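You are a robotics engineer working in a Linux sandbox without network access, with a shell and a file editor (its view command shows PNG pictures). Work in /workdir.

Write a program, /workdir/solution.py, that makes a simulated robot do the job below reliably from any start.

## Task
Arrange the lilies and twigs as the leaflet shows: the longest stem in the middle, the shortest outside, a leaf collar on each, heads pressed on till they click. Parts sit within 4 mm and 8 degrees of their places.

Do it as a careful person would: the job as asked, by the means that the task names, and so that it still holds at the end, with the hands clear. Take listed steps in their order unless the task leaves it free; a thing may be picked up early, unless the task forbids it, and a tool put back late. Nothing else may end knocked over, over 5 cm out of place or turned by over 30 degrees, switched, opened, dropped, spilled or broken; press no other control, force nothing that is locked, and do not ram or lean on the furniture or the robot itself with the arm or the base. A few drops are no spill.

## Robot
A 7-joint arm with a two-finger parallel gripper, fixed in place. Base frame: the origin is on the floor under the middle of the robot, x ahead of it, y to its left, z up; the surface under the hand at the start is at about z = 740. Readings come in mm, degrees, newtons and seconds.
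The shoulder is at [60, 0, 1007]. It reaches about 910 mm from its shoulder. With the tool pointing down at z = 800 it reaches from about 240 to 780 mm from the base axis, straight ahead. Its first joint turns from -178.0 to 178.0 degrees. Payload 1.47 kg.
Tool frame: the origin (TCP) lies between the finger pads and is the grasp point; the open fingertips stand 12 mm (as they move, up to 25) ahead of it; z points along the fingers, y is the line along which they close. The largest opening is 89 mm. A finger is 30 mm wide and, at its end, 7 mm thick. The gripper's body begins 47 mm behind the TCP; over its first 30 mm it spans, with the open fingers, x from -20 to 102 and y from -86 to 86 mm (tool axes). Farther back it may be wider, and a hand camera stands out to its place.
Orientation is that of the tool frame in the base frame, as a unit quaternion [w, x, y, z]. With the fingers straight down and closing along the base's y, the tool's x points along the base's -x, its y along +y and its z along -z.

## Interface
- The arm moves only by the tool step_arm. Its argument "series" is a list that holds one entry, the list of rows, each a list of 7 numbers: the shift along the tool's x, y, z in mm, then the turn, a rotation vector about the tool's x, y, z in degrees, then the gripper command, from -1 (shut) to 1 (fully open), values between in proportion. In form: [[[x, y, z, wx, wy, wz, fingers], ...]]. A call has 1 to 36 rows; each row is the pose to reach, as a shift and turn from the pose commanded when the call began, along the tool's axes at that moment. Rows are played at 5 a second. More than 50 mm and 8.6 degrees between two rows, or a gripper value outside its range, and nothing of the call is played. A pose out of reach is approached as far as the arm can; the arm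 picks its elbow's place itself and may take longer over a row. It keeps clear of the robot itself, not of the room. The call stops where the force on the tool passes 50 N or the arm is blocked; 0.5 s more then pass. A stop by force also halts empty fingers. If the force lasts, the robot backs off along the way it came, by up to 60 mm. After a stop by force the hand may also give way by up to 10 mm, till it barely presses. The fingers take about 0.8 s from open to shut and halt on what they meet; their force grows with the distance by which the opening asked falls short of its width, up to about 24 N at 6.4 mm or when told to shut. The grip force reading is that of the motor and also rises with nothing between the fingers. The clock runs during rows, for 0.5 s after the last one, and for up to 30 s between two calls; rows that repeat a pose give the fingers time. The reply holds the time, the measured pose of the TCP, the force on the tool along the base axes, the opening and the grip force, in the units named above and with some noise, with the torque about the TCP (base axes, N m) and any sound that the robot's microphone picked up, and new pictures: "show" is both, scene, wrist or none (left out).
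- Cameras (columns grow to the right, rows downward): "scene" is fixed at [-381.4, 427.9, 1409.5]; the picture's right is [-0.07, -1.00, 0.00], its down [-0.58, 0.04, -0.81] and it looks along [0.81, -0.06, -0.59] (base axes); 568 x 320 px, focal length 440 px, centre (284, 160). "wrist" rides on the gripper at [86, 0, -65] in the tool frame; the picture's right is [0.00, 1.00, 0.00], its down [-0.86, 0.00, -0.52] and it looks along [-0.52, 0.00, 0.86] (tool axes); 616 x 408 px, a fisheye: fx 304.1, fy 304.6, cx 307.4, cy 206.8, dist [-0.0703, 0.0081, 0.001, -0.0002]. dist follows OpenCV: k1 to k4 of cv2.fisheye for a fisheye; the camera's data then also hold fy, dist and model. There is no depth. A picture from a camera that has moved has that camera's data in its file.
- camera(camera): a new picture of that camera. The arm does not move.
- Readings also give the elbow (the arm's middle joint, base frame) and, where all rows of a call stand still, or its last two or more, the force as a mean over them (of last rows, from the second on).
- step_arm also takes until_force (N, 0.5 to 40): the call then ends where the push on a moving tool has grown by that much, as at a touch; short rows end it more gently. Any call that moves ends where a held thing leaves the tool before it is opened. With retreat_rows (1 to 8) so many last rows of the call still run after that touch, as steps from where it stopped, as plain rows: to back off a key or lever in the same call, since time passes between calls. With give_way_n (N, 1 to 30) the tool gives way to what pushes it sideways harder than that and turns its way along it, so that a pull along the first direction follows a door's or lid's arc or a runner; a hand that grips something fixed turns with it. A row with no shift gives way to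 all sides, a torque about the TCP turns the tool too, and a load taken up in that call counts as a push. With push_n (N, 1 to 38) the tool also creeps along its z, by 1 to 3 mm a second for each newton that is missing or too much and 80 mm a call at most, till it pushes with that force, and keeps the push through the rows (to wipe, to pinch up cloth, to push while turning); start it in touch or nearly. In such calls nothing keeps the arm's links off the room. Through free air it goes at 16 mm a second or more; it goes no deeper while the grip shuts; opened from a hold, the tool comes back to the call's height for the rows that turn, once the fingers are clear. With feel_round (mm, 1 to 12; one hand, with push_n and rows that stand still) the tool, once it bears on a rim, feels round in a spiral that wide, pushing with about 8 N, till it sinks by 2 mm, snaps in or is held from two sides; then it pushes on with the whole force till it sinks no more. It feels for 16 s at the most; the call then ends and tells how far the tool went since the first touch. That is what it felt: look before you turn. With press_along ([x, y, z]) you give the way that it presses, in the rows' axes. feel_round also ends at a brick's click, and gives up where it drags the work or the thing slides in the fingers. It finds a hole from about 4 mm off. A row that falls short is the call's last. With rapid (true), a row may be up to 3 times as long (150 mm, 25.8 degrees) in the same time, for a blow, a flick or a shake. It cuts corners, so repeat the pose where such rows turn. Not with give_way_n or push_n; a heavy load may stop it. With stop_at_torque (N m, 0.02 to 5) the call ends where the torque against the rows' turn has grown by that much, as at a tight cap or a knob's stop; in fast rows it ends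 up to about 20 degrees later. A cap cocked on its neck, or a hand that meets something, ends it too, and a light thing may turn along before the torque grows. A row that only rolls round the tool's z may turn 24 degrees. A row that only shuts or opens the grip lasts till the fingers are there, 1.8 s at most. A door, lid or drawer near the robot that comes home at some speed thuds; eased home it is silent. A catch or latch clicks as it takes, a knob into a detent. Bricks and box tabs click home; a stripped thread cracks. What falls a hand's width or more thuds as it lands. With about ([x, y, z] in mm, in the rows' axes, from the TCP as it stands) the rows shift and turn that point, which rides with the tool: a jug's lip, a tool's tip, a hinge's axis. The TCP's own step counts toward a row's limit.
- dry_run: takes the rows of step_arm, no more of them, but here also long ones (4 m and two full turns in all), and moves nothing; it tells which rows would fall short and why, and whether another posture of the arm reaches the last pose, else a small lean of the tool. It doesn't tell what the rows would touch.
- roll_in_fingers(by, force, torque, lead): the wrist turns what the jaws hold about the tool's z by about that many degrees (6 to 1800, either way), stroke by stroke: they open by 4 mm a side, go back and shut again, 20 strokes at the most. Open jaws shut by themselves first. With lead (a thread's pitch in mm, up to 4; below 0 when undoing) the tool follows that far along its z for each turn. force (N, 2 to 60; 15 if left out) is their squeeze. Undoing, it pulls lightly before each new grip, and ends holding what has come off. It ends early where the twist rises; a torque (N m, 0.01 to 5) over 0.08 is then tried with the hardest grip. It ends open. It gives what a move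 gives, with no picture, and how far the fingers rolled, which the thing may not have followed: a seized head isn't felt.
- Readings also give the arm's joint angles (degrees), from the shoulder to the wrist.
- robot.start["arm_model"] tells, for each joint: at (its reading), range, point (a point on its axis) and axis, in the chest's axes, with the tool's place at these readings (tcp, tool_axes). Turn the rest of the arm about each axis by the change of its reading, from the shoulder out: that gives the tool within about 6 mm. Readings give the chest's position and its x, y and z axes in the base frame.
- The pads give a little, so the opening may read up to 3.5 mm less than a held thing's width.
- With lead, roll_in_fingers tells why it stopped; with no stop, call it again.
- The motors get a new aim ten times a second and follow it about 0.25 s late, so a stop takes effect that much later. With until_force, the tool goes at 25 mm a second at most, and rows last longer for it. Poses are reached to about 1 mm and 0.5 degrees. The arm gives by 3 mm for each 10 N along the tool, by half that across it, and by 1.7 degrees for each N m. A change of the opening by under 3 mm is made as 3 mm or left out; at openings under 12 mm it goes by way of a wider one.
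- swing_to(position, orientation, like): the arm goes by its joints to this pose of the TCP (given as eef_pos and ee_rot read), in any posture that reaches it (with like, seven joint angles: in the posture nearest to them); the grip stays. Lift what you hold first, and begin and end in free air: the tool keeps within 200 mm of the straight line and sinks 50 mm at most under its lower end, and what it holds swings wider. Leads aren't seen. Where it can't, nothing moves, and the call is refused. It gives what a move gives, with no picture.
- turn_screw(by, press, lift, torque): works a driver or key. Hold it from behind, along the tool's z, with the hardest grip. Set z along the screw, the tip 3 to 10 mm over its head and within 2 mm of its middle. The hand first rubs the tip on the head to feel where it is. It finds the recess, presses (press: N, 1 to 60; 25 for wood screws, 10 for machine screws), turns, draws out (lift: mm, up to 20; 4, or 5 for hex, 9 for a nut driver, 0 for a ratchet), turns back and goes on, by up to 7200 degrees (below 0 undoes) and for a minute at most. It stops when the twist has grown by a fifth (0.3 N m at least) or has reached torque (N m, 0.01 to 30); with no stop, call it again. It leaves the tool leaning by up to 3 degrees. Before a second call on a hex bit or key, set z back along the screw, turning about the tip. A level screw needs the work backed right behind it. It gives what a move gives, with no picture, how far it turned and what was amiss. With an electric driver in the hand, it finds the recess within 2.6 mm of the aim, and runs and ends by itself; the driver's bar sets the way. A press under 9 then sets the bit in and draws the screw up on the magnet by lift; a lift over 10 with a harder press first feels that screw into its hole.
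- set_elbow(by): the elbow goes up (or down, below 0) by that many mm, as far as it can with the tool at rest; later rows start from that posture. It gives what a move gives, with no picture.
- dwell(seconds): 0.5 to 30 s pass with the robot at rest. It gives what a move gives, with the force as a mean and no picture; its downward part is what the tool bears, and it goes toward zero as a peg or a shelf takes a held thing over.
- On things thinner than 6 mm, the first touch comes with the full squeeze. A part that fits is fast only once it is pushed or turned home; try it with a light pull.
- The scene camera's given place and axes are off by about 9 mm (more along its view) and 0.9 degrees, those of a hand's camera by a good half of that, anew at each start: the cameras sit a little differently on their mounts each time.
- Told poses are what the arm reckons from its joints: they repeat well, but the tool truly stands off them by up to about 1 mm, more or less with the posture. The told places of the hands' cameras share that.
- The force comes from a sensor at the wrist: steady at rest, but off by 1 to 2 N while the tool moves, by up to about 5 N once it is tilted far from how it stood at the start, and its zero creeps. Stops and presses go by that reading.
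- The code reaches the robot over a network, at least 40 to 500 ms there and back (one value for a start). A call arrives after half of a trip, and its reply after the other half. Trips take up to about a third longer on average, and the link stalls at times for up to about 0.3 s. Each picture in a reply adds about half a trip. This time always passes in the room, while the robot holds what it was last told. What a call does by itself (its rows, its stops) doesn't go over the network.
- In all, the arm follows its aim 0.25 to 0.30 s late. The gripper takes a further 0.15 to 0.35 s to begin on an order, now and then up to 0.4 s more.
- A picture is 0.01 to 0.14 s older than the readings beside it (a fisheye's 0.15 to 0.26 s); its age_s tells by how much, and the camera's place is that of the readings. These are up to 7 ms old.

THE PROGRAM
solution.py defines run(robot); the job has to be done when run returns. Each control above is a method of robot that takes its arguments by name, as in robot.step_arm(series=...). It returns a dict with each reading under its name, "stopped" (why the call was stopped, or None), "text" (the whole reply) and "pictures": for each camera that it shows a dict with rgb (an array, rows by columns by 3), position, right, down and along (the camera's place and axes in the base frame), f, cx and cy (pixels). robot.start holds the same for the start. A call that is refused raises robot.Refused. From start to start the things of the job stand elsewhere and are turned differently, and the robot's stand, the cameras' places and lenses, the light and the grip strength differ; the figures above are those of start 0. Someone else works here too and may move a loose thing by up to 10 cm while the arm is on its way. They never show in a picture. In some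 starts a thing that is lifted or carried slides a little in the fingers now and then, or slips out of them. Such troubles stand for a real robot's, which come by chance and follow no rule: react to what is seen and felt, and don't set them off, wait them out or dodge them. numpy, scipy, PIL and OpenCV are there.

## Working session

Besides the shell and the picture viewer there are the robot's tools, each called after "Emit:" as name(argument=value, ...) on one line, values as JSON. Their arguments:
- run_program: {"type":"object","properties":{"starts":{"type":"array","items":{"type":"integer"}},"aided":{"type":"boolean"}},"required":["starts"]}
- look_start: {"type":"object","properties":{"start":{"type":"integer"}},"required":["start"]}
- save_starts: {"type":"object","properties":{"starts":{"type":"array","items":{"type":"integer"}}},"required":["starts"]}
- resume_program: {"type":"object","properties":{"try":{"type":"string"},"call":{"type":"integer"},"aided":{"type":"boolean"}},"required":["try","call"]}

Start 0 reads:
t: 0.0
eef_pos: [413.5, 207.4, 1020.2]
ee_rot: [0.0, 0.0, 1.0, 0.0]
force: [0.0, 0.0, 0.0]
torque: [0.0, 0.0, 0.0]
finger_gap: 88.8
grasp_force: 0.0
joint angles: [54.3, -14.1, -21.5, 121.9, -5.4, 71.4, -144.9]
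elbow: [60.8, -30.9, 1302.9]
chest position: [-0.2, -0.1, 1007.1]
chest axes: [[1.0, -0.0002, 0.0], [0.0002, 1.0, 0.0], [0.0, 0.0, 1.0]]
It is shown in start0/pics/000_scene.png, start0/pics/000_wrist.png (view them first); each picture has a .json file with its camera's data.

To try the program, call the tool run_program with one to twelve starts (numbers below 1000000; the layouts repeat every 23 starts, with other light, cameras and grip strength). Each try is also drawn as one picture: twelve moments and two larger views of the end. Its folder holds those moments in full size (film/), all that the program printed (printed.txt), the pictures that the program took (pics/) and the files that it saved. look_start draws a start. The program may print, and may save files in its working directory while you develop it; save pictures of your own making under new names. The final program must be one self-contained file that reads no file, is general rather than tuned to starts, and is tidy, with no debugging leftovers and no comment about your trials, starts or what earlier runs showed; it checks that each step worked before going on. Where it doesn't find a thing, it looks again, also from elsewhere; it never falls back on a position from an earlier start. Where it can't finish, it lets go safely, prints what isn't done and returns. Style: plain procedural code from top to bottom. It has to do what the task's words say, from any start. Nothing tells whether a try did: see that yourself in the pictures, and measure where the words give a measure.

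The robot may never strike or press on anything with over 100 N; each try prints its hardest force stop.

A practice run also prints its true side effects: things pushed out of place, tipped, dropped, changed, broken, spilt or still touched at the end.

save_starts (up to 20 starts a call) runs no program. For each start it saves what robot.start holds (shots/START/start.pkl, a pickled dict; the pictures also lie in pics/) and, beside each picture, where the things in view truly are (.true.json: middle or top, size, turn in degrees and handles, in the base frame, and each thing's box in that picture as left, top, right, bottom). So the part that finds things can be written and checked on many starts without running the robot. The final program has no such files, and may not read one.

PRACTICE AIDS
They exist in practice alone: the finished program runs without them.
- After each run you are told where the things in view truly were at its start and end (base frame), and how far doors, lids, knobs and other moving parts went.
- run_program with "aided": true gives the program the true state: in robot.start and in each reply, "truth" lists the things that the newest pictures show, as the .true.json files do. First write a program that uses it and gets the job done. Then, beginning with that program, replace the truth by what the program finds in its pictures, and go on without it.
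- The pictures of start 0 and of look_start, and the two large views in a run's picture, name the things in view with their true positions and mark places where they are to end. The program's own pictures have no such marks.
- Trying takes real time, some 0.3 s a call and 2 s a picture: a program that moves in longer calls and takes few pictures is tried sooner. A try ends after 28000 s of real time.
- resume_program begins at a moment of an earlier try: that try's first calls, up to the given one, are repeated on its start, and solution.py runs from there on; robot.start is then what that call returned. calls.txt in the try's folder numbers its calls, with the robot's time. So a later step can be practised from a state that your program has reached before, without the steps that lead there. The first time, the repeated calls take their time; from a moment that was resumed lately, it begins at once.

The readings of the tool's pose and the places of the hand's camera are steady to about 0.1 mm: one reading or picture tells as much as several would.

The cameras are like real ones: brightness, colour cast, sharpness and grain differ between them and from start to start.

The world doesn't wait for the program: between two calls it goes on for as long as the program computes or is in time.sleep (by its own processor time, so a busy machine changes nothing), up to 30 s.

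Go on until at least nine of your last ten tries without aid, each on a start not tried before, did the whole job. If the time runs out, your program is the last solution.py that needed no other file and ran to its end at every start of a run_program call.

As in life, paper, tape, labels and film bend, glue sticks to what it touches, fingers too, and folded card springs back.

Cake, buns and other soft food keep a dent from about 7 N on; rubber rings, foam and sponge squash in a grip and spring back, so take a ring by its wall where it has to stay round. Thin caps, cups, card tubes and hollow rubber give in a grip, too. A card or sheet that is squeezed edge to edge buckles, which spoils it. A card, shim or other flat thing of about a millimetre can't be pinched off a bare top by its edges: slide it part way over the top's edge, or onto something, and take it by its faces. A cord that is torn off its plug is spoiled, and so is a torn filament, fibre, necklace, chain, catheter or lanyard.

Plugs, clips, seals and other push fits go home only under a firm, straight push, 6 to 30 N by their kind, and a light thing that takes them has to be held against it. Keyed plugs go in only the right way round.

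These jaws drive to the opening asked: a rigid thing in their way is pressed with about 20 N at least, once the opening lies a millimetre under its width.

```bash
cd /workdir; ls -laR . | head -50; cat start0/pics/*.json; nproc; free -g; python3 -c "import cv2, numpy, scipy; print(cv2.__version__, numpy.__version__, scipy.__version__)"; python3 --version; pip list 2>/dev/null
```

```text
.:
total 16
drwxr-xr-x  4 agent agent 4096 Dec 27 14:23 .
drwxr-xr-x 22 root  root  4096 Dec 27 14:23 ..
drwxr-xr-x  2 agent agent 4096 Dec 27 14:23 pics
drwxr-xr-x  3 agent agent 4096 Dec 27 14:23 start0

./pics:
total 8
drwxr-xr-x 2 agent agent 4096 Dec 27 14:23 .
drwxr-xr-x 4 agent agent 4096 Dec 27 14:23 ..

./start0:
total 12
drwxr-xr-x 3 agent agent 4096 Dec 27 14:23 .
drwxr-xr-x 4 agent agent 4096 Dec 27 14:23 ..
drwxr-xr-x 2 agent agent 4096 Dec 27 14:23 pics

./start0/pics:
total 700
drwxr-xr-x 2 agent agent   4096 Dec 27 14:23 .
drwxr-xr-x 3 agent agent   4096 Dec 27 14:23 ..
-rw-r--r-- 1 agent agent    198 Jan  1  1970 000_scene.json
-rw-r--r-- 1 agent agent 305958 Jan  1  1970 000_scene.png
-rw-r--r-- 1 agent agent    269 Jan  1  1970 000_wrist.json
-rw-r--r-- 1 agent agent 389608 Jan  1  1970 000_wrist.png
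{"position": [-381.4, 427.9, 1409.5], "right": [-0.0746, -0.9972, 0.0], "down": [-0.5849, 0.0437, -0.8099], "along": [0.8077, -0.0604, -0.5865], "f": 439.6, "cx": 284.0, "cy": 160.0, "age_s": 0.115}{"position": [327.3, 207.3, 1083.8], "right": [-0.0001, 1.0, 0.001], "down": [0.8552, -0.0004, 0.5184], "along": [0.5184, 0.0009, -0.8552], "f": 304.1, "cx": 307.4, "cy": 206.8, "fy": 304.6, "dist": [-0.0703, 0.0081, 0.001, -0.0002], "model": "fisheye", "age_s": 0.217}2
               total        used        free      shared  buff/cache   available
Mem:               3           0           3           0           0           3
Swap:              0           0           0
4.12.0 2.3.5 1.16.1
Python 3.13.15
```

View /workdir/start0/pics/000_scene.png

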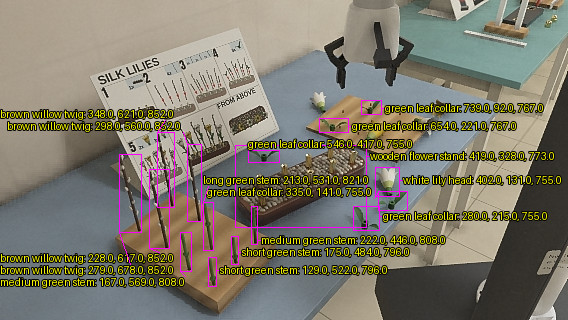

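View /workdir/start0/pics/000_wrist.png

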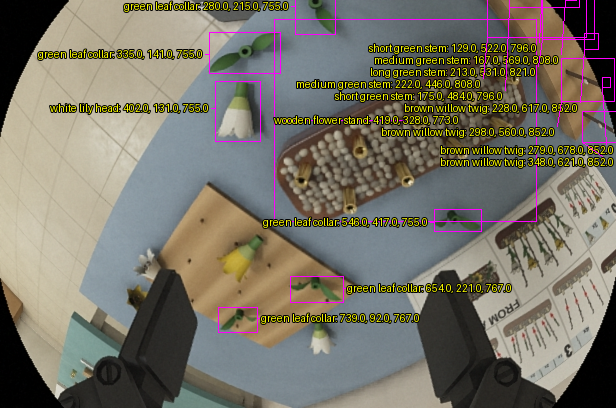

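Emit:
save_starts(starts=[0,1,2,3,4,5,6,7,8,9,10,11])

```text
shots/0: start.pkl, pics/000_scene.true.json, pics/000_wrist.true.json
shots/1: start.pkl, pics/000_scene.true.json, pics/000_wrist.true.json
shots/2: start.pkl, pics/000_scene.true.json, pics/000_wrist.true.json
shots/3: start.pkl, pics/000_scene.true.json, pics/000_wrist.true.json
shots/4: start.pkl, pics/000_scene.true.json, pics/000_wrist.true.json
shots/5: start.pkl, pics/000_scene.true.json, pics/000_wrist.true.json
shots/6: start.pkl, pics/000_scene.true.json, pics/000_wrist.true.json
shots/7: start.pkl, pics/000_scene.true.json, pics/000_wrist.true.json
shots/8: start.pkl, pics/000_scene.true.json, pics/000_wrist.true.json
shots/9: start.pkl, pics/000_scene.true.json, pics/000_wrist.true.json
shots/10: start.pkl, pics/000_scene.true.json, pics/000_wrist.true.json
shots/11: start.pkl, pics/000_scene.true.json, pics/000_wrist.true.json
```

```bash
cd /workdir; ls shots/0/pics; python3 -c "
import json
for c in ['scene','wrist']:
    d=json.load(open(f'shots/0/pics/000_{c}.true.json'))
    if isinstance(d,dict): 
        for k,v in d.items():
            if isinstance(v,list):
                print(k)
                for x in v: print('  ',x)
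            else: print(k,v)
    else:
        for x in d: print(x)
import pickle
s=pickle.load(open('shots/0/start.pkl','rb'))
for k,v in s.items():
    if k!='pictures': print(k,':',v)
print({k:(v if k!='rgb' else v.shape) for k,v in s['pictures']['wrist'].items()})
"
```

```text
000_scene.json
000_scene.png
000_scene.true.json
000_wrist.json
000_wrist.png
000_wrist.true.json
time_s 0.0
things
   {'name': 'wooden flower stand', 'centre': [419.0, 328.0, 773.0], 'size': [330.0, 105.0, 67.0], 'yaw': -60.0, 'tilt': 0, 'foot_top_z': [740.0, 807.0], 'box': [235, 145, 366, 227]}
   {'name': 'short green stem', 'centre': [129.0, 522.0, 796.0], 'size': [11.0, 11.0, 100.0], 'yaw': -39.0, 'tilt': 0, 'foot_top_z': [746.0, 846.0], 'box': [208, 257, 216, 286]}
   {'name': 'green leaf collar', 'centre': [335.0, 141.0, 755.0], 'size': [84.0, 15.0, 31.0], 'yaw': -64.0, 'tilt': 0, 'foot_top_z': [740.0, 771.0], 'box': [378, 191, 407, 210]}
   {'name': 'medium green stem', 'centre': [167.0, 569.0, 808.0], 'size': [11.0, 11.0, 125.0], 'yaw': -39.0, 'tilt': 0, 'foot_top_z': [746.0, 871.0], 'box': [180, 232, 191, 271]}
   {'name': 'green leaf collar', 'centre': [280.0, 215.0, 755.0], 'size': [84.0, 15.0, 31.0], 'yaw': -155.0, 'tilt': 0, 'foot_top_z': [740.0, 771.0], 'box': [353, 206, 379, 230]}
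   {'name': 'long green stem', 'centre': [213.0, 531.0, 821.0], 'size': [11.0, 11.0, 150.0], 'yaw': -39.0, 'tilt': 0, 'foot_top_z': [746.0, 896.0], 'box': [203, 202, 213, 250]}
   {'name': 'green leaf collar', 'centre': [739.0, 92.0, 767.0], 'size': [84.0, 15.0, 31.0], 'yaw': -59.0, 'tilt': 0, 'foot_top_z': [752.0, 783.0], 'box': [361, 100, 381, 114]}
   {'name': 'medium green stem', 'centre': [222.0, 446.0, 808.0], 'size': [11.0, 11.0, 125.0], 'yaw': -39.0, 'tilt': 0, 'foot_top_z': [746.0, 871.0], 'box': [251, 206, 257, 244]}
   {'name': 'green leaf collar', 'centre': [546.0, 417.0, 755.0], 'size': [84.0, 15.0, 31.0], 'yaw': 83.0, 'tilt': 0, 'foot_top_z': [740.0, 771.0], 'box': [248, 150, 279, 162]}
   {'name': 'short green stem', 'centre': [175.0, 484.0, 796.0], 'size': [11.0, 11.0, 100.0], 'yaw': -39.0, 'tilt': 0, 'foot_top_z': [746.0, 846.0], 'box': [231, 236, 238, 264]}
   {'name': 'green leaf collar', 'centre': [654.0, 221.0, 767.0], 'size': [84.0, 15.0, 31.0], 'yaw': 67.0, 'tilt': 0, 'foot_top_z': [752.0, 783.0], 'box': [319, 118, 348, 132]}
   {'name': 'brown willow twig', 'centre': [228.0, 617.0, 852.0], 'size': [18.0, 18.0, 213.0], 'yaw': -39.0, 'tilt': 1, 'foot_top_z': [746.0, 959.0], 'box': [149, 169, 169, 248]}
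   {'name': 'brown willow twig', 'centre': [298.0, 560.0, 852.0], 'size': [18.0, 18.0, 213.0], 'yaw': -39.0, 'tilt': 1, 'foot_top_z': [746.0, 959.0], 'box': [187, 144, 201, 221]}
   {'name': 'brown willow twig', 'centre': [279.0, 678.0, 852.0], 'size': [18.0, 18.0, 213.0], 'yaw': -39.0, 'tilt': 1, 'foot_top_z': [746.0, 959.0], 'box': [119, 154, 141, 232]}
   {'name': 'brown willow twig', 'centre': [348.0, 621.0, 852.0], 'size': [18.0, 18.0, 213.0], 'yaw': -39.0, 'tilt': 1, 'foot_top_z': [746.0, 959.0], 'box': [157, 132, 174, 207]}
   {'name': 'white lily head', 'centre': [402.0, 131.0, 755.0], 'size': [56.0, 50.0, 63.0], 'yaw': -73.0, 'tilt': 73, 'foot_top_z': [711.0, 799.0], 'box': [375, 167, 399, 196]}
time_s 0.0
things
   {'name': 'wooden flower stand', 'centre': [419.0, 328.0, 773.0], 'size': [330.0, 105.0, 67.0], 'yaw': -60.0, 'tilt': 0, 'foot_top_z': [740.0, 807.0], 'box': [274, 19, 536, 221]}
   {'name': 'short green stem', 'centre': [129.0, 522.0, 796.0], 'size': [11.0, 11.0, 100.0], 'yaw': -39.0, 'tilt': 0, 'foot_top_z': [746.0, 846.0], 'box': [543, -46, 555, -35]}
   {'name': 'green leaf collar', 'centre': [335.0, 141.0, 755.0], 'size': [84.0, 15.0, 31.0], 'yaw': -64.0, 'tilt': 0, 'foot_top_z': [740.0, 771.0], 'box': [209, 32, 280, 73]}
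   {'name': 'medium green stem', 'centre': [167.0, 569.0, 808.0], 'size': [11.0, 11.0, 125.0], 'yaw': -39.0, 'tilt': 0, 'foot_top_z': [746.0, 871.0], 'box': [565, -13, 576, 0]}
   {'name': 'green leaf collar', 'centre': [280.0, 215.0, 755.0], 'size': [84.0, 15.0, 31.0], 'yaw': -155.0, 'tilt': 0, 'foot_top_z': [740.0, 771.0], 'box': [295, -32, 335, 34]}
   {'name': 'long green stem', 'centre': [213.0, 531.0, 821.0], 'size': [11.0, 11.0, 150.0], 'yaw': -39.0, 'tilt': 0, 'foot_top_z': [746.0, 896.0], 'box': [542, -15, 594, 39]}
   {'name': 'green leaf collar', 'centre': [739.0, 92.0, 767.0], 'size': [84.0, 15.0, 31.0], 'yaw': -59.0, 'tilt': 0, 'foot_top_z': [752.0, 783.0], 'box': [218, 307, 257, 332]}
   {'name': 'medium green stem', 'centre': [222.0, 446.0, 808.0], 'size': [11.0, 11.0, 125.0], 'yaw': -39.0, 'tilt': 0, 'foot_top_z': [746.0, 871.0], 'box': [487, -50, 586, 37]}
   {'name': 'green leaf collar', 'centre': [546.0, 417.0, 755.0], 'size': [84.0, 15.0, 31.0], 'yaw': 83.0, 'tilt': 0, 'foot_top_z': [740.0, 771.0], 'box': [434, 209, 481, 231]}
   {'name': 'short green stem', 'centre': [175.0, 484.0, 796.0], 'size': [11.0, 11.0, 100.0], 'yaw': -39.0, 'tilt': 0, 'foot_top_z': [746.0, 846.0], 'box': [509, -60, 579, 7]}
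   {'name': 'green leaf collar', 'centre': [654.0, 221.0, 767.0], 'size': [84.0, 15.0, 31.0], 'yaw': 67.0, 'tilt': 0, 'foot_top_z': [752.0, 783.0], 'box': [290, 276, 343, 302]}
   {'name': 'brown willow twig', 'centre': [228.0, 617.0, 852.0], 'size': [18.0, 18.0, 213.0], 'yaw': -39.0, 'tilt': 1, 'foot_top_z': [746.0, 959.0], 'box': [584, 33, 598, 49]}
   {'name': 'brown willow twig', 'centre': [298.0, 560.0, 852.0], 'size': [18.0, 18.0, 213.0], 'yaw': -39.0, 'tilt': 1, 'foot_top_z': [746.0, 959.0], 'box': [561, 58, 614, 101]}
   {'name': 'brown willow twig', 'centre': [279.0, 678.0, 852.0], 'size': [18.0, 18.0, 213.0], 'yaw': -39.0, 'tilt': 1, 'foot_top_z': [746.0, 959.0], 'box': [602, 77, 610, 87]}
   {'name': 'brown willow twig', 'centre': [348.0, 621.0, 852.0], 'size': [18.0, 18.0, 213.0], 'yaw': -39.0, 'tilt': 1, 'foot_top_z': [746.0, 959.0], 'box': [582, 111, 622, 142]}
   {'name': 'white lily head', 'centre': [402.0, 131.0, 755.0], 'size': [56.0, 50.0, 63.0], 'yaw': -73.0, 'tilt': 73, 'foot_top_z': [711.0, 799.0], 'box': [215, 81, 260, 141]}
stopped : None
text : t: 0.0
eef_pos: [413.5, 207.4, 1020.2]
ee_rot: [0.0, 0.0, 1.0, 0.0]
force: [0.0, 0.0, 0.0]
torque: [0.0, 0.0, 0.0]
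finger_gap: 88.8
grasp_force: 0.0
joint angles: [54.3, -14.1, -21.5, 121.9, -5.4, 71.4, -144.9]
elbow: [60.8, -30.9, 1302.9]
chest position: [-0.2, -0.1, 1007.1]
chest axes: [[1.0, -0.0002, 0.0], [0.0002, 1.0, 0.0], [0.0, 0.0, 1.0]]
t : 0.0
eef_pos : [413.5, 207.4, 1020.2]
ee_rot : [0.0, 0.0, 1.0, 0.0]
force : [0.0, 0.0, 0.0]
torque : [0.0, 0.0, 0.0]
finger_gap : 88.8
grasp_force : 0.0
joint angles : [54.3, -14.1, -21.5, 121.9, -5.4, 71.4, -144.9]
elbow : [60.8, -30.9, 1302.9]
chest position : [-0.2, -0.1, 1007.1]
chest axes : [[1.0, -0.0002, 0.0], [0.0002, 1.0, 0.0], [0.0, 0.0, 1.0]]
arm_model : {'at': [54.29, -14.14, -21.52, 121.88, -5.43, 71.39, -144.94], 'range': [[-175.0, 175.0], [-116.0, 118.0], [-175.0, 175.0], [-3.0, 181.0], [-175.0, 175.0], [-95.0, 178.0], [-175.0, 175.0]], 'point': [[60.0, 0.0, 0.0], [60.0, 0.0, 0.0], [18.2, -58.1, 284.1], [61.5, -30.9, 296.1], [351.4, 163.9, 259.9], [351.4, 163.9, 259.9], [413.6, 207.6, 162.9]], 'axis': [[0.0, 0.0, 1.0], [-0.812, 0.5836, 0.0], [-0.1426, -0.1984, 0.9697], [-0.5478, 0.8318, 0.0896], [0.7753, 0.545, -0.3192], [-0.575, 0.8181, 0.0], [-0.0001, 0.0, -1.0]], 'slides': [False, False, False, False, False, False, False], 'tcp': [413.6, 207.6, 13.1], 'tool_axes': [[-1.0, -0.0006, 0.0001], [-0.0006, 1.0, 0.0], [-0.0001, 0.0, -1.0]]}
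{'position': array([ 327.3,  207.3, 1083.8]), 'right': array([-1.e-04,  1.e+00,  1.e-03]), 'down': array([ 8.552e-01, -4.000e-04,  5.184e-01]), 'along': array([ 0.5184,  0.0009, -0.8552]), 'f': 304.1, 'cx': 307.4, 'cy': 206.8, 'fy': 304.6, 'dist': array([-0.0703,  0.0081,  0.001 , -0.0002]), 'model': 'fisheye', 'age_s': 0.217, 'rgb': (408, 616, 3)}
```

```bash
cd /workdir; mkdir -p v; cat > mont.py <<'E'
import sys, cv2, numpy as np
def mont(files, out, cols=2, scale=1.0):
    ims=[cv2.imread(f) if isinstance(f,str) else f for f in files]
    ims=[cv2.resize(i,None,fx=scale,fy=scale,interpolation=cv2.INTER_CUBIC) for i in ims]
    h=max(i.shape[0] for i in ims); w=max(i.shape[1] for i in ims)
    rows=(len(ims)+cols-1)//cols
    M=np.zeros((rows*h,cols*w,3),np.uint8)
    for k,i in enumerate(ims):
        M[k//cols*h:k//cols*h+i.shape[0],k%cols*w:k%cols*w+i.shape[1]]=i
    cv2.imwrite(out,M)
if __name__=='__main__':
    mont(sys.argv[4:],sys.argv[1],int(sys.argv[2]),float(sys.argv[3]))
E
python3 mont.py v/a.png 1 3 shots/0/pics/000_scene.png; python3 mont.py v/b.png 1 2.5 shots/0/pics/000_wrist.png; python3 mont.py v/c.png 3 1 shots/{0..11}/pics/000_scene.png;  python3 mont.py v/d.png 3 1 shots/{0..11}/pics/000_wrist.png
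```

```text
(no output)
```

View /workdir/v/a.png

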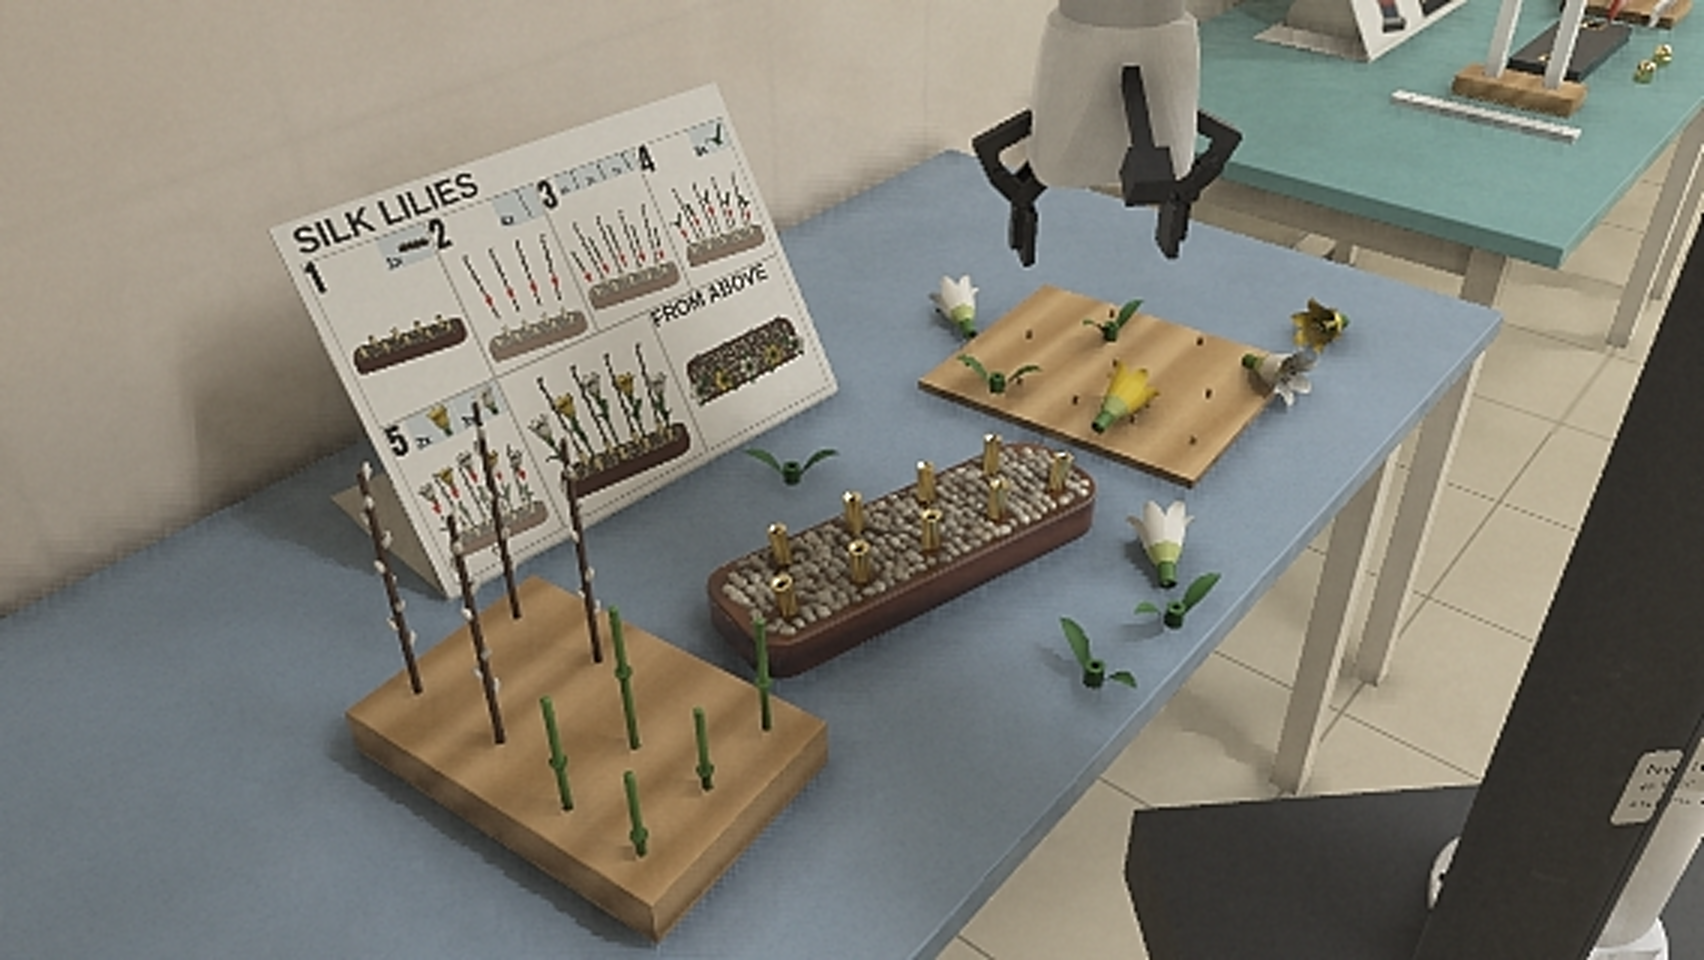

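View /workdir/v/b.png

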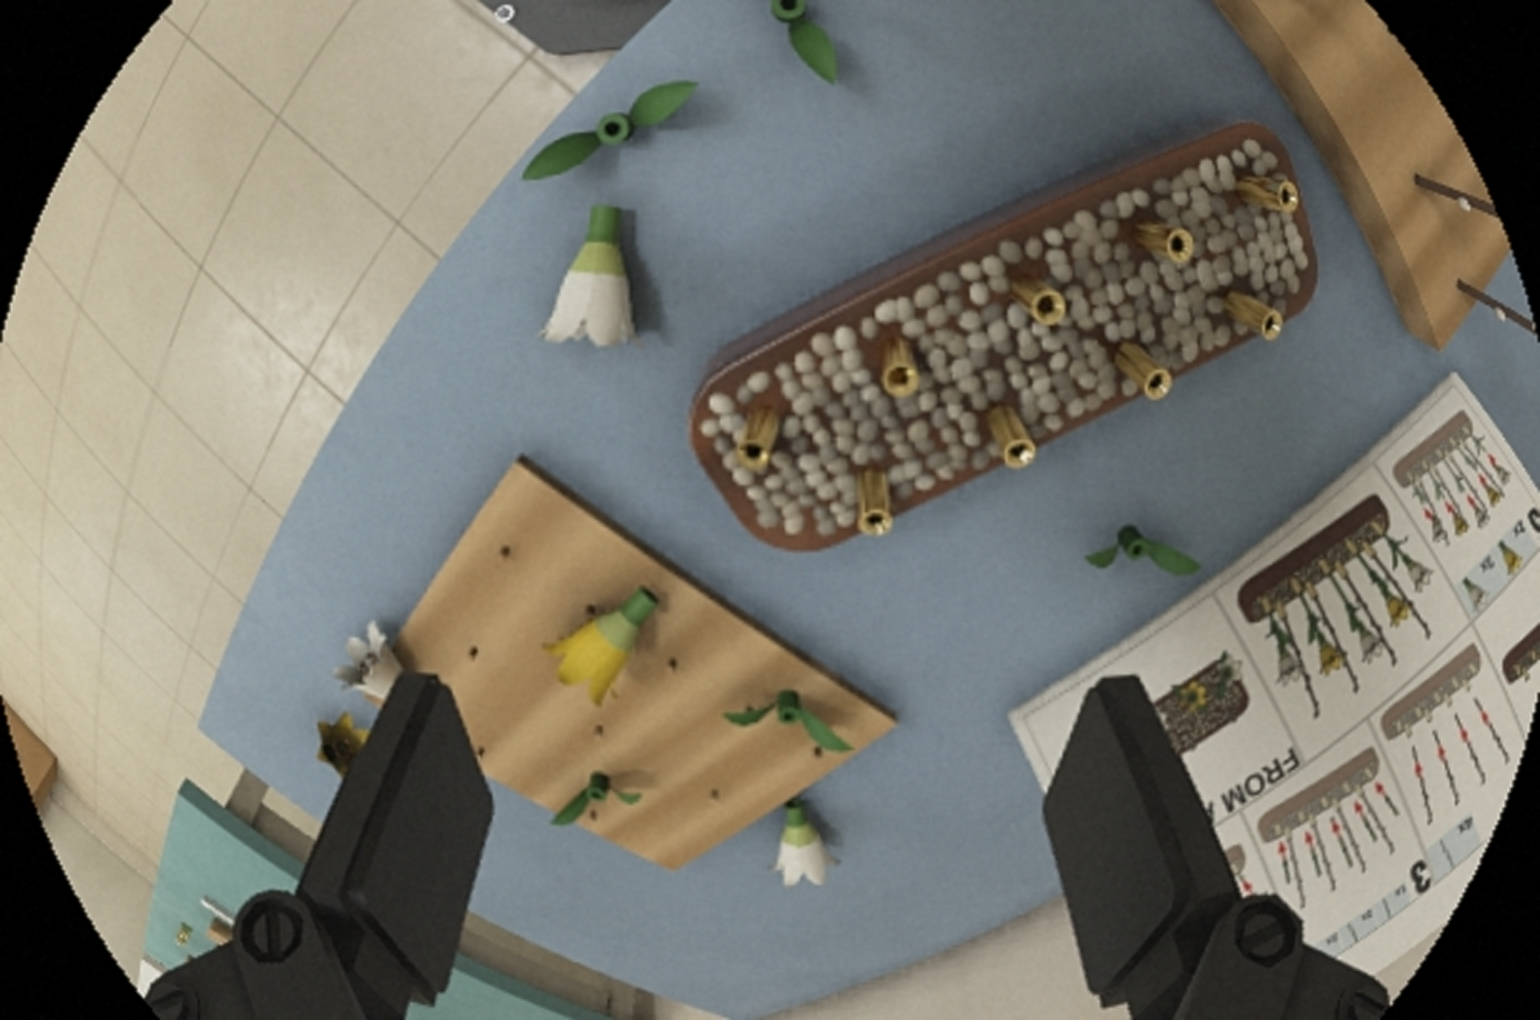

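View /workdir/v/c.png

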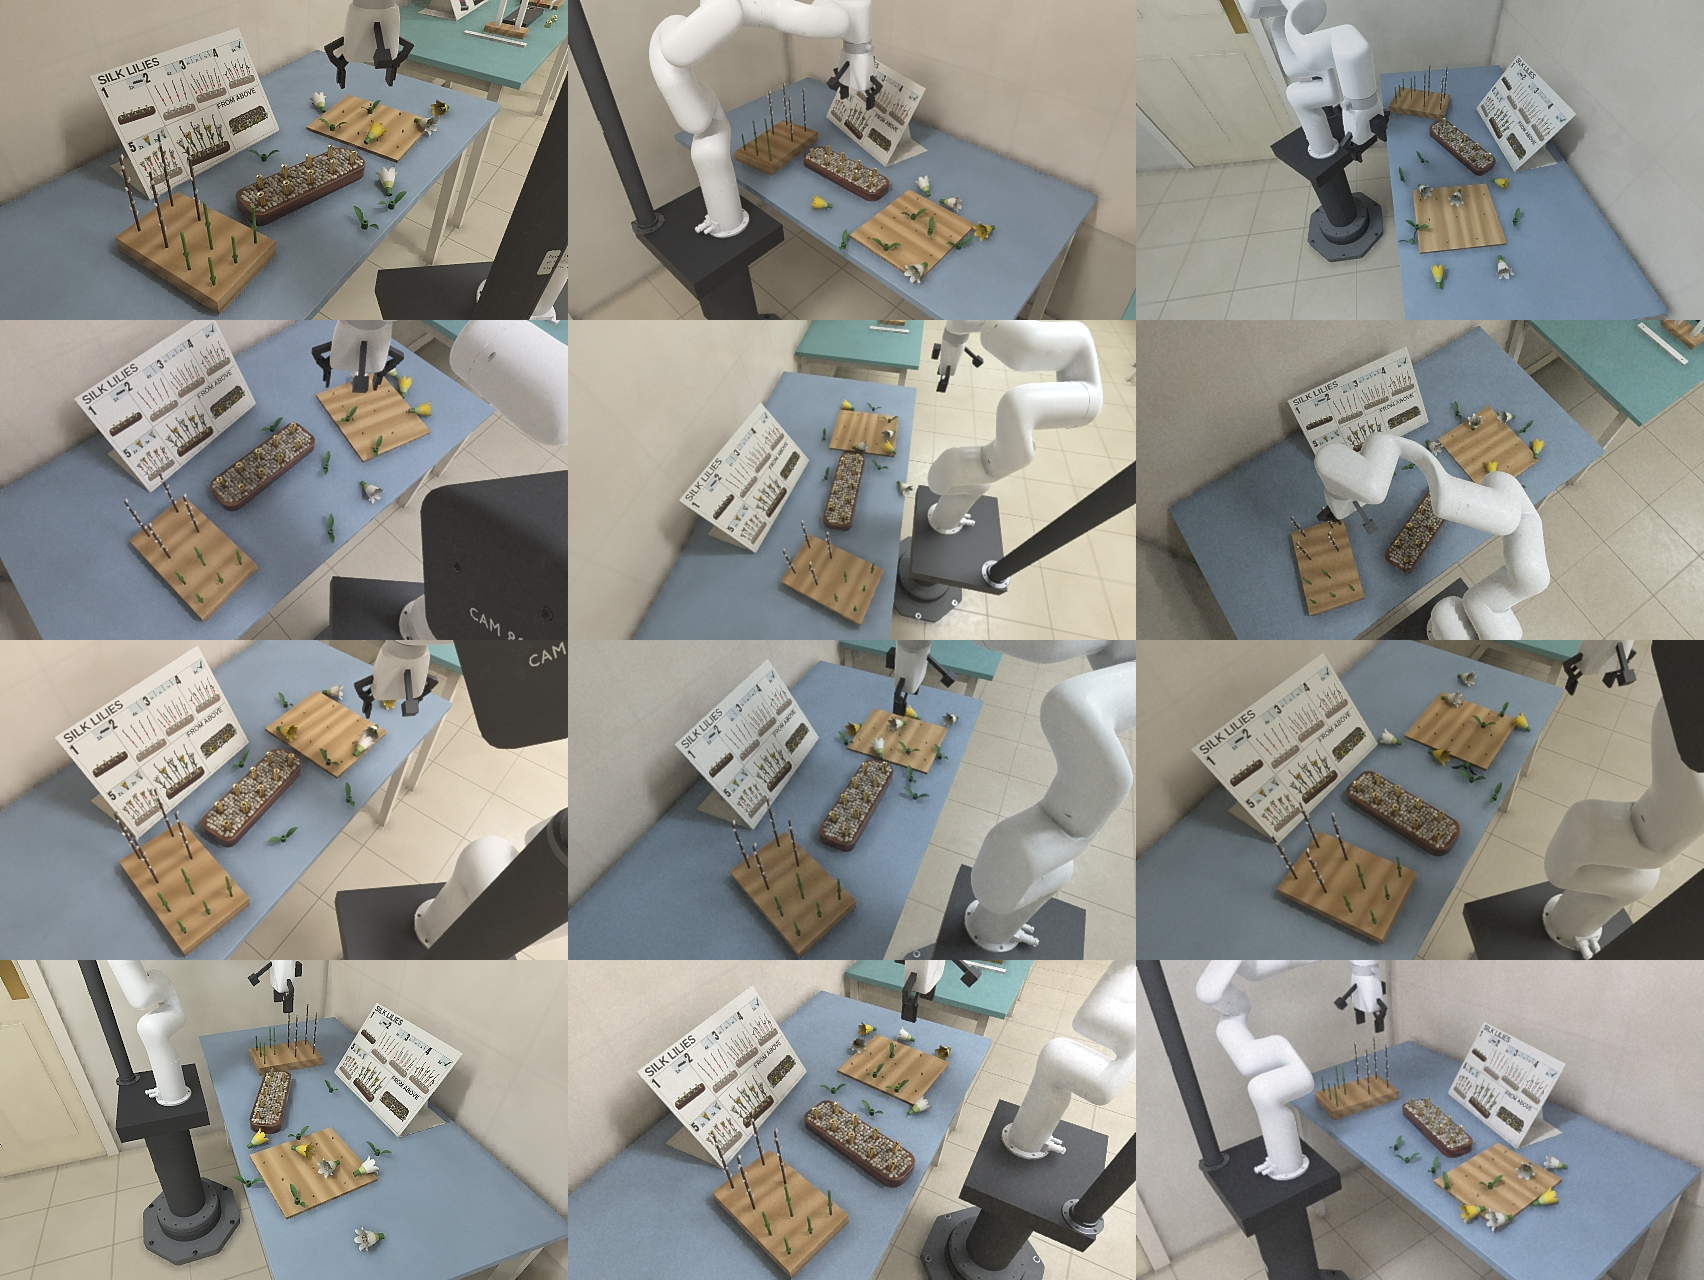

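View /workdir/v/d.png

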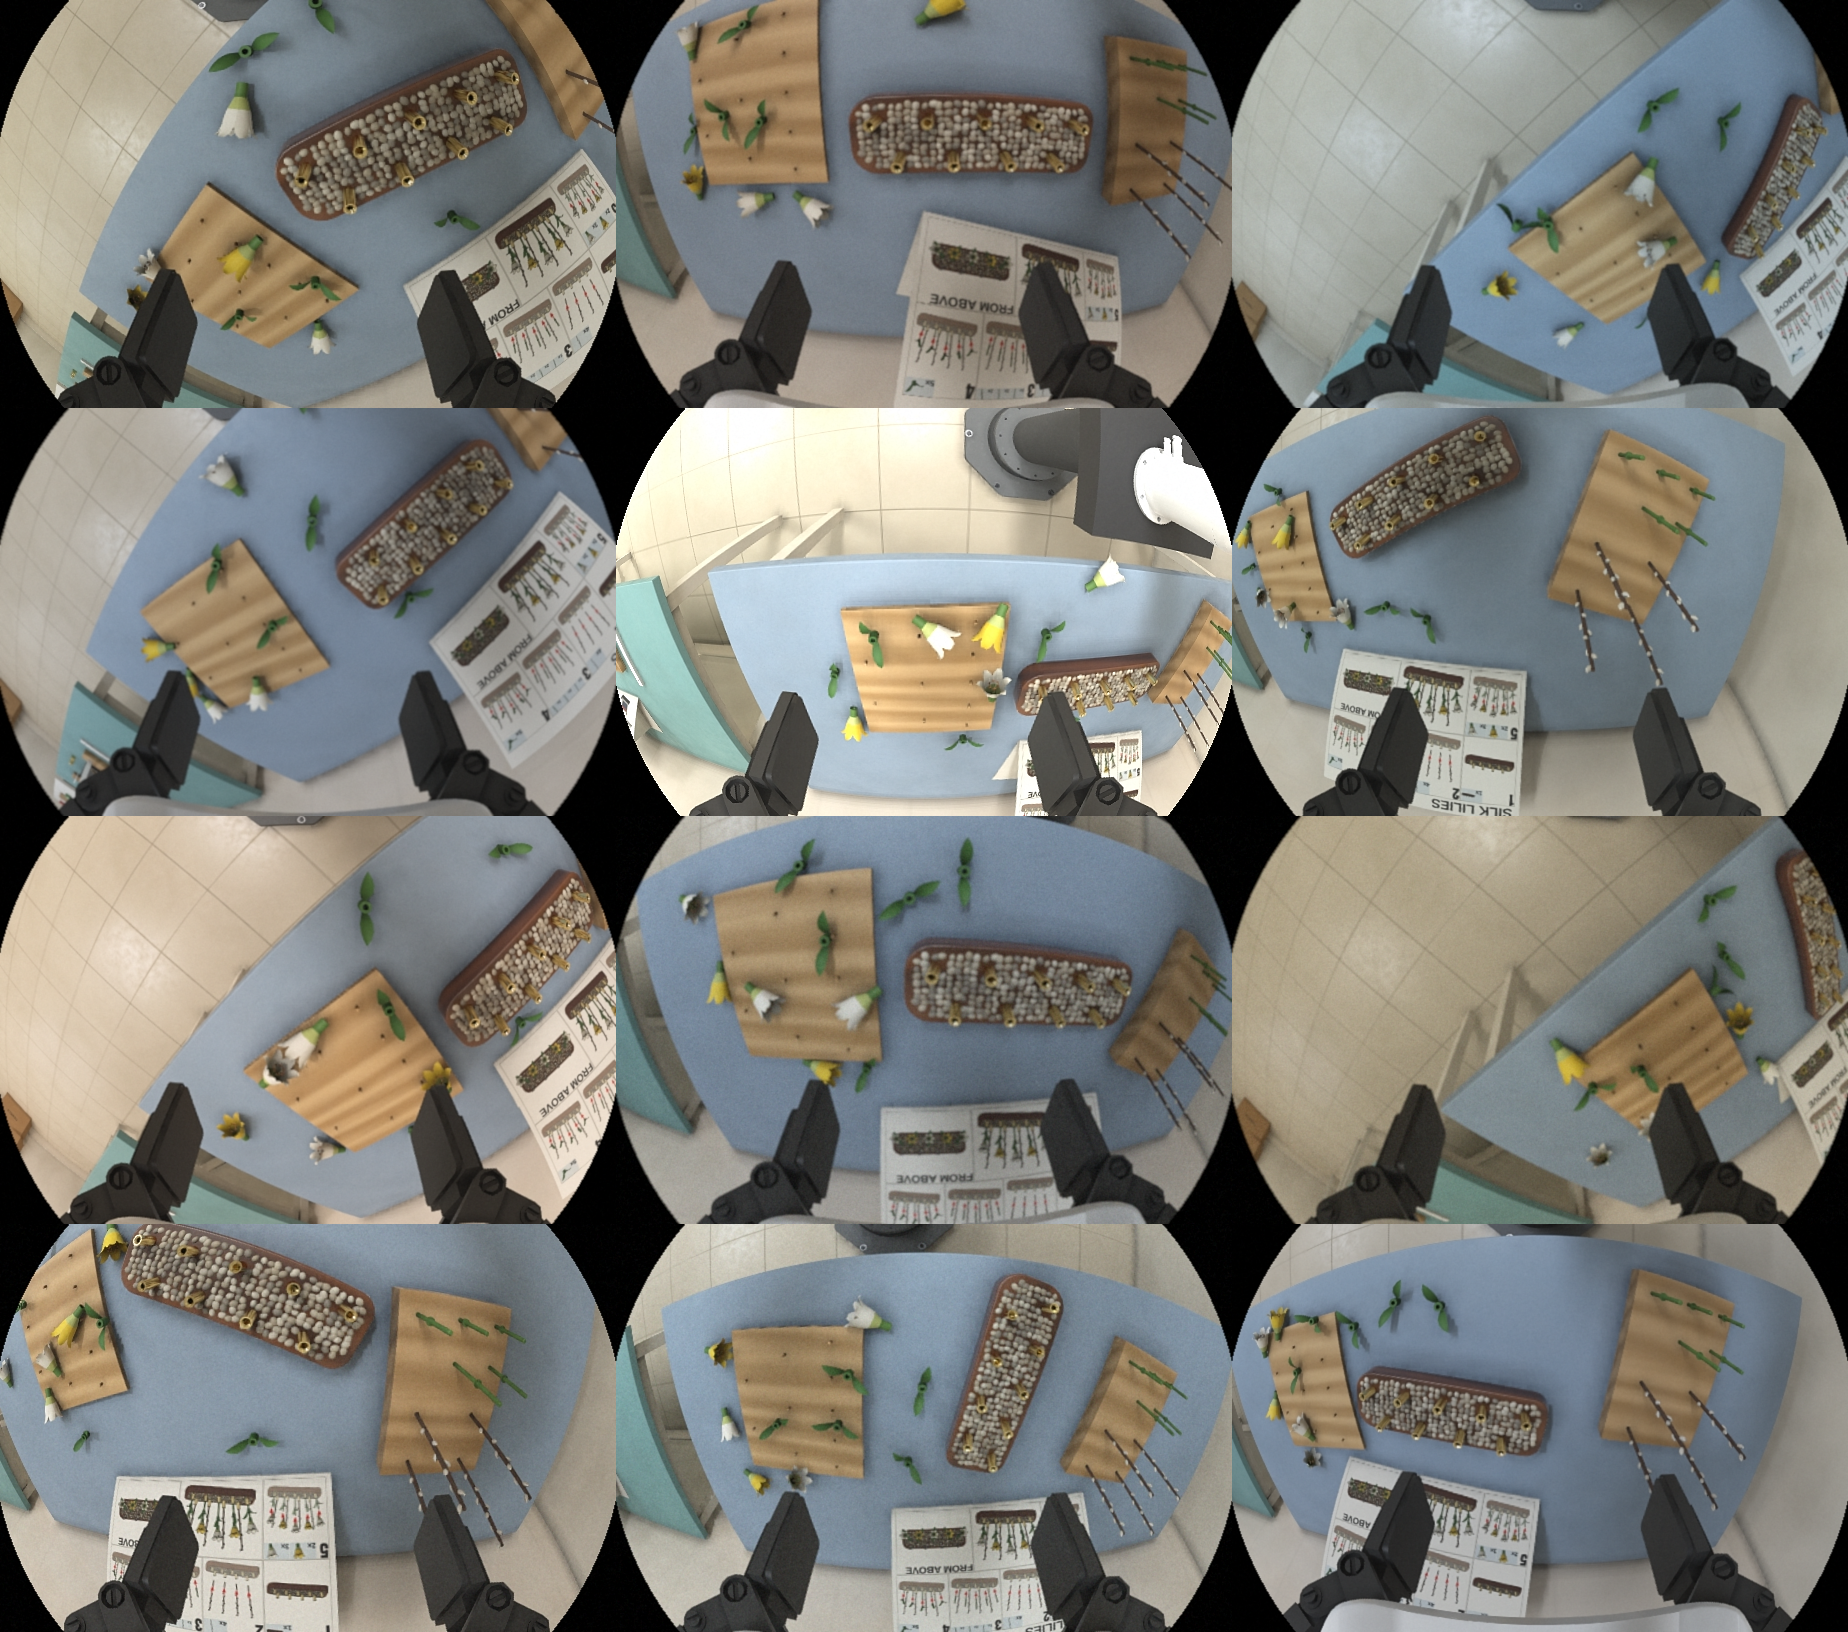

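Emit:
save_starts(starts=[12,13,14,15,16,17,18,19,20,21,22])

```text
shots/12: start.pkl, pics/000_scene.true.json, pics/000_wrist.true.json
shots/13: start.pkl, pics/000_scene.true.json, pics/000_wrist.true.json
shots/14: start.pkl, pics/000_scene.true.json, pics/000_wrist.true.json
shots/15: start.pkl, pics/000_scene.true.json, pics/000_wrist.true.json
shots/16: start.pkl, pics/000_scene.true.json, pics/000_wrist.true.json
shots/17: start.pkl, pics/000_scene.true.json, pics/000_wrist.true.json
shots/18: start.pkl, pics/000_scene.true.json, pics/000_wrist.true.json
shots/19: start.pkl, pics/000_scene.true.json, pics/000_wrist.true.json
shots/20: start.pkl, pics/000_scene.true.json, pics/000_wrist.true.json
shots/21: start.pkl, pics/000_scene.true.json, pics/000_wrist.true.json
shots/22: start.pkl, pics/000_scene.true.json, pics/000_wrist.true.json
```

Emit:
look_start(start=1)

```text
t: 0.0
eef_pos: [434.9, -182.9, 1067.9]
ee_rot: [0.0, 0.0, 1.0, 0.0]
force: [0.0, 0.0, 0.0]
torque: [0.0, 0.0, 0.0]
finger_gap: 88.7
grasp_force: 0.0
joint angles: [-37.4, -12.3, 10.2, 113.1, 2.2, 79.0, 152.1]
elbow: [56.2, 14.9, 1304.1]
chest position: [-0.1, 0.0, 1006.9]
chest axes: [[1.0, 0.0, 0.0], [0.0, 1.0, 0.0], [0.0, 0.0, 1.0]]
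pictures: runs/003_start1/pics/000_scene.png, runs/003_start1/pics/000_wrist.png
```

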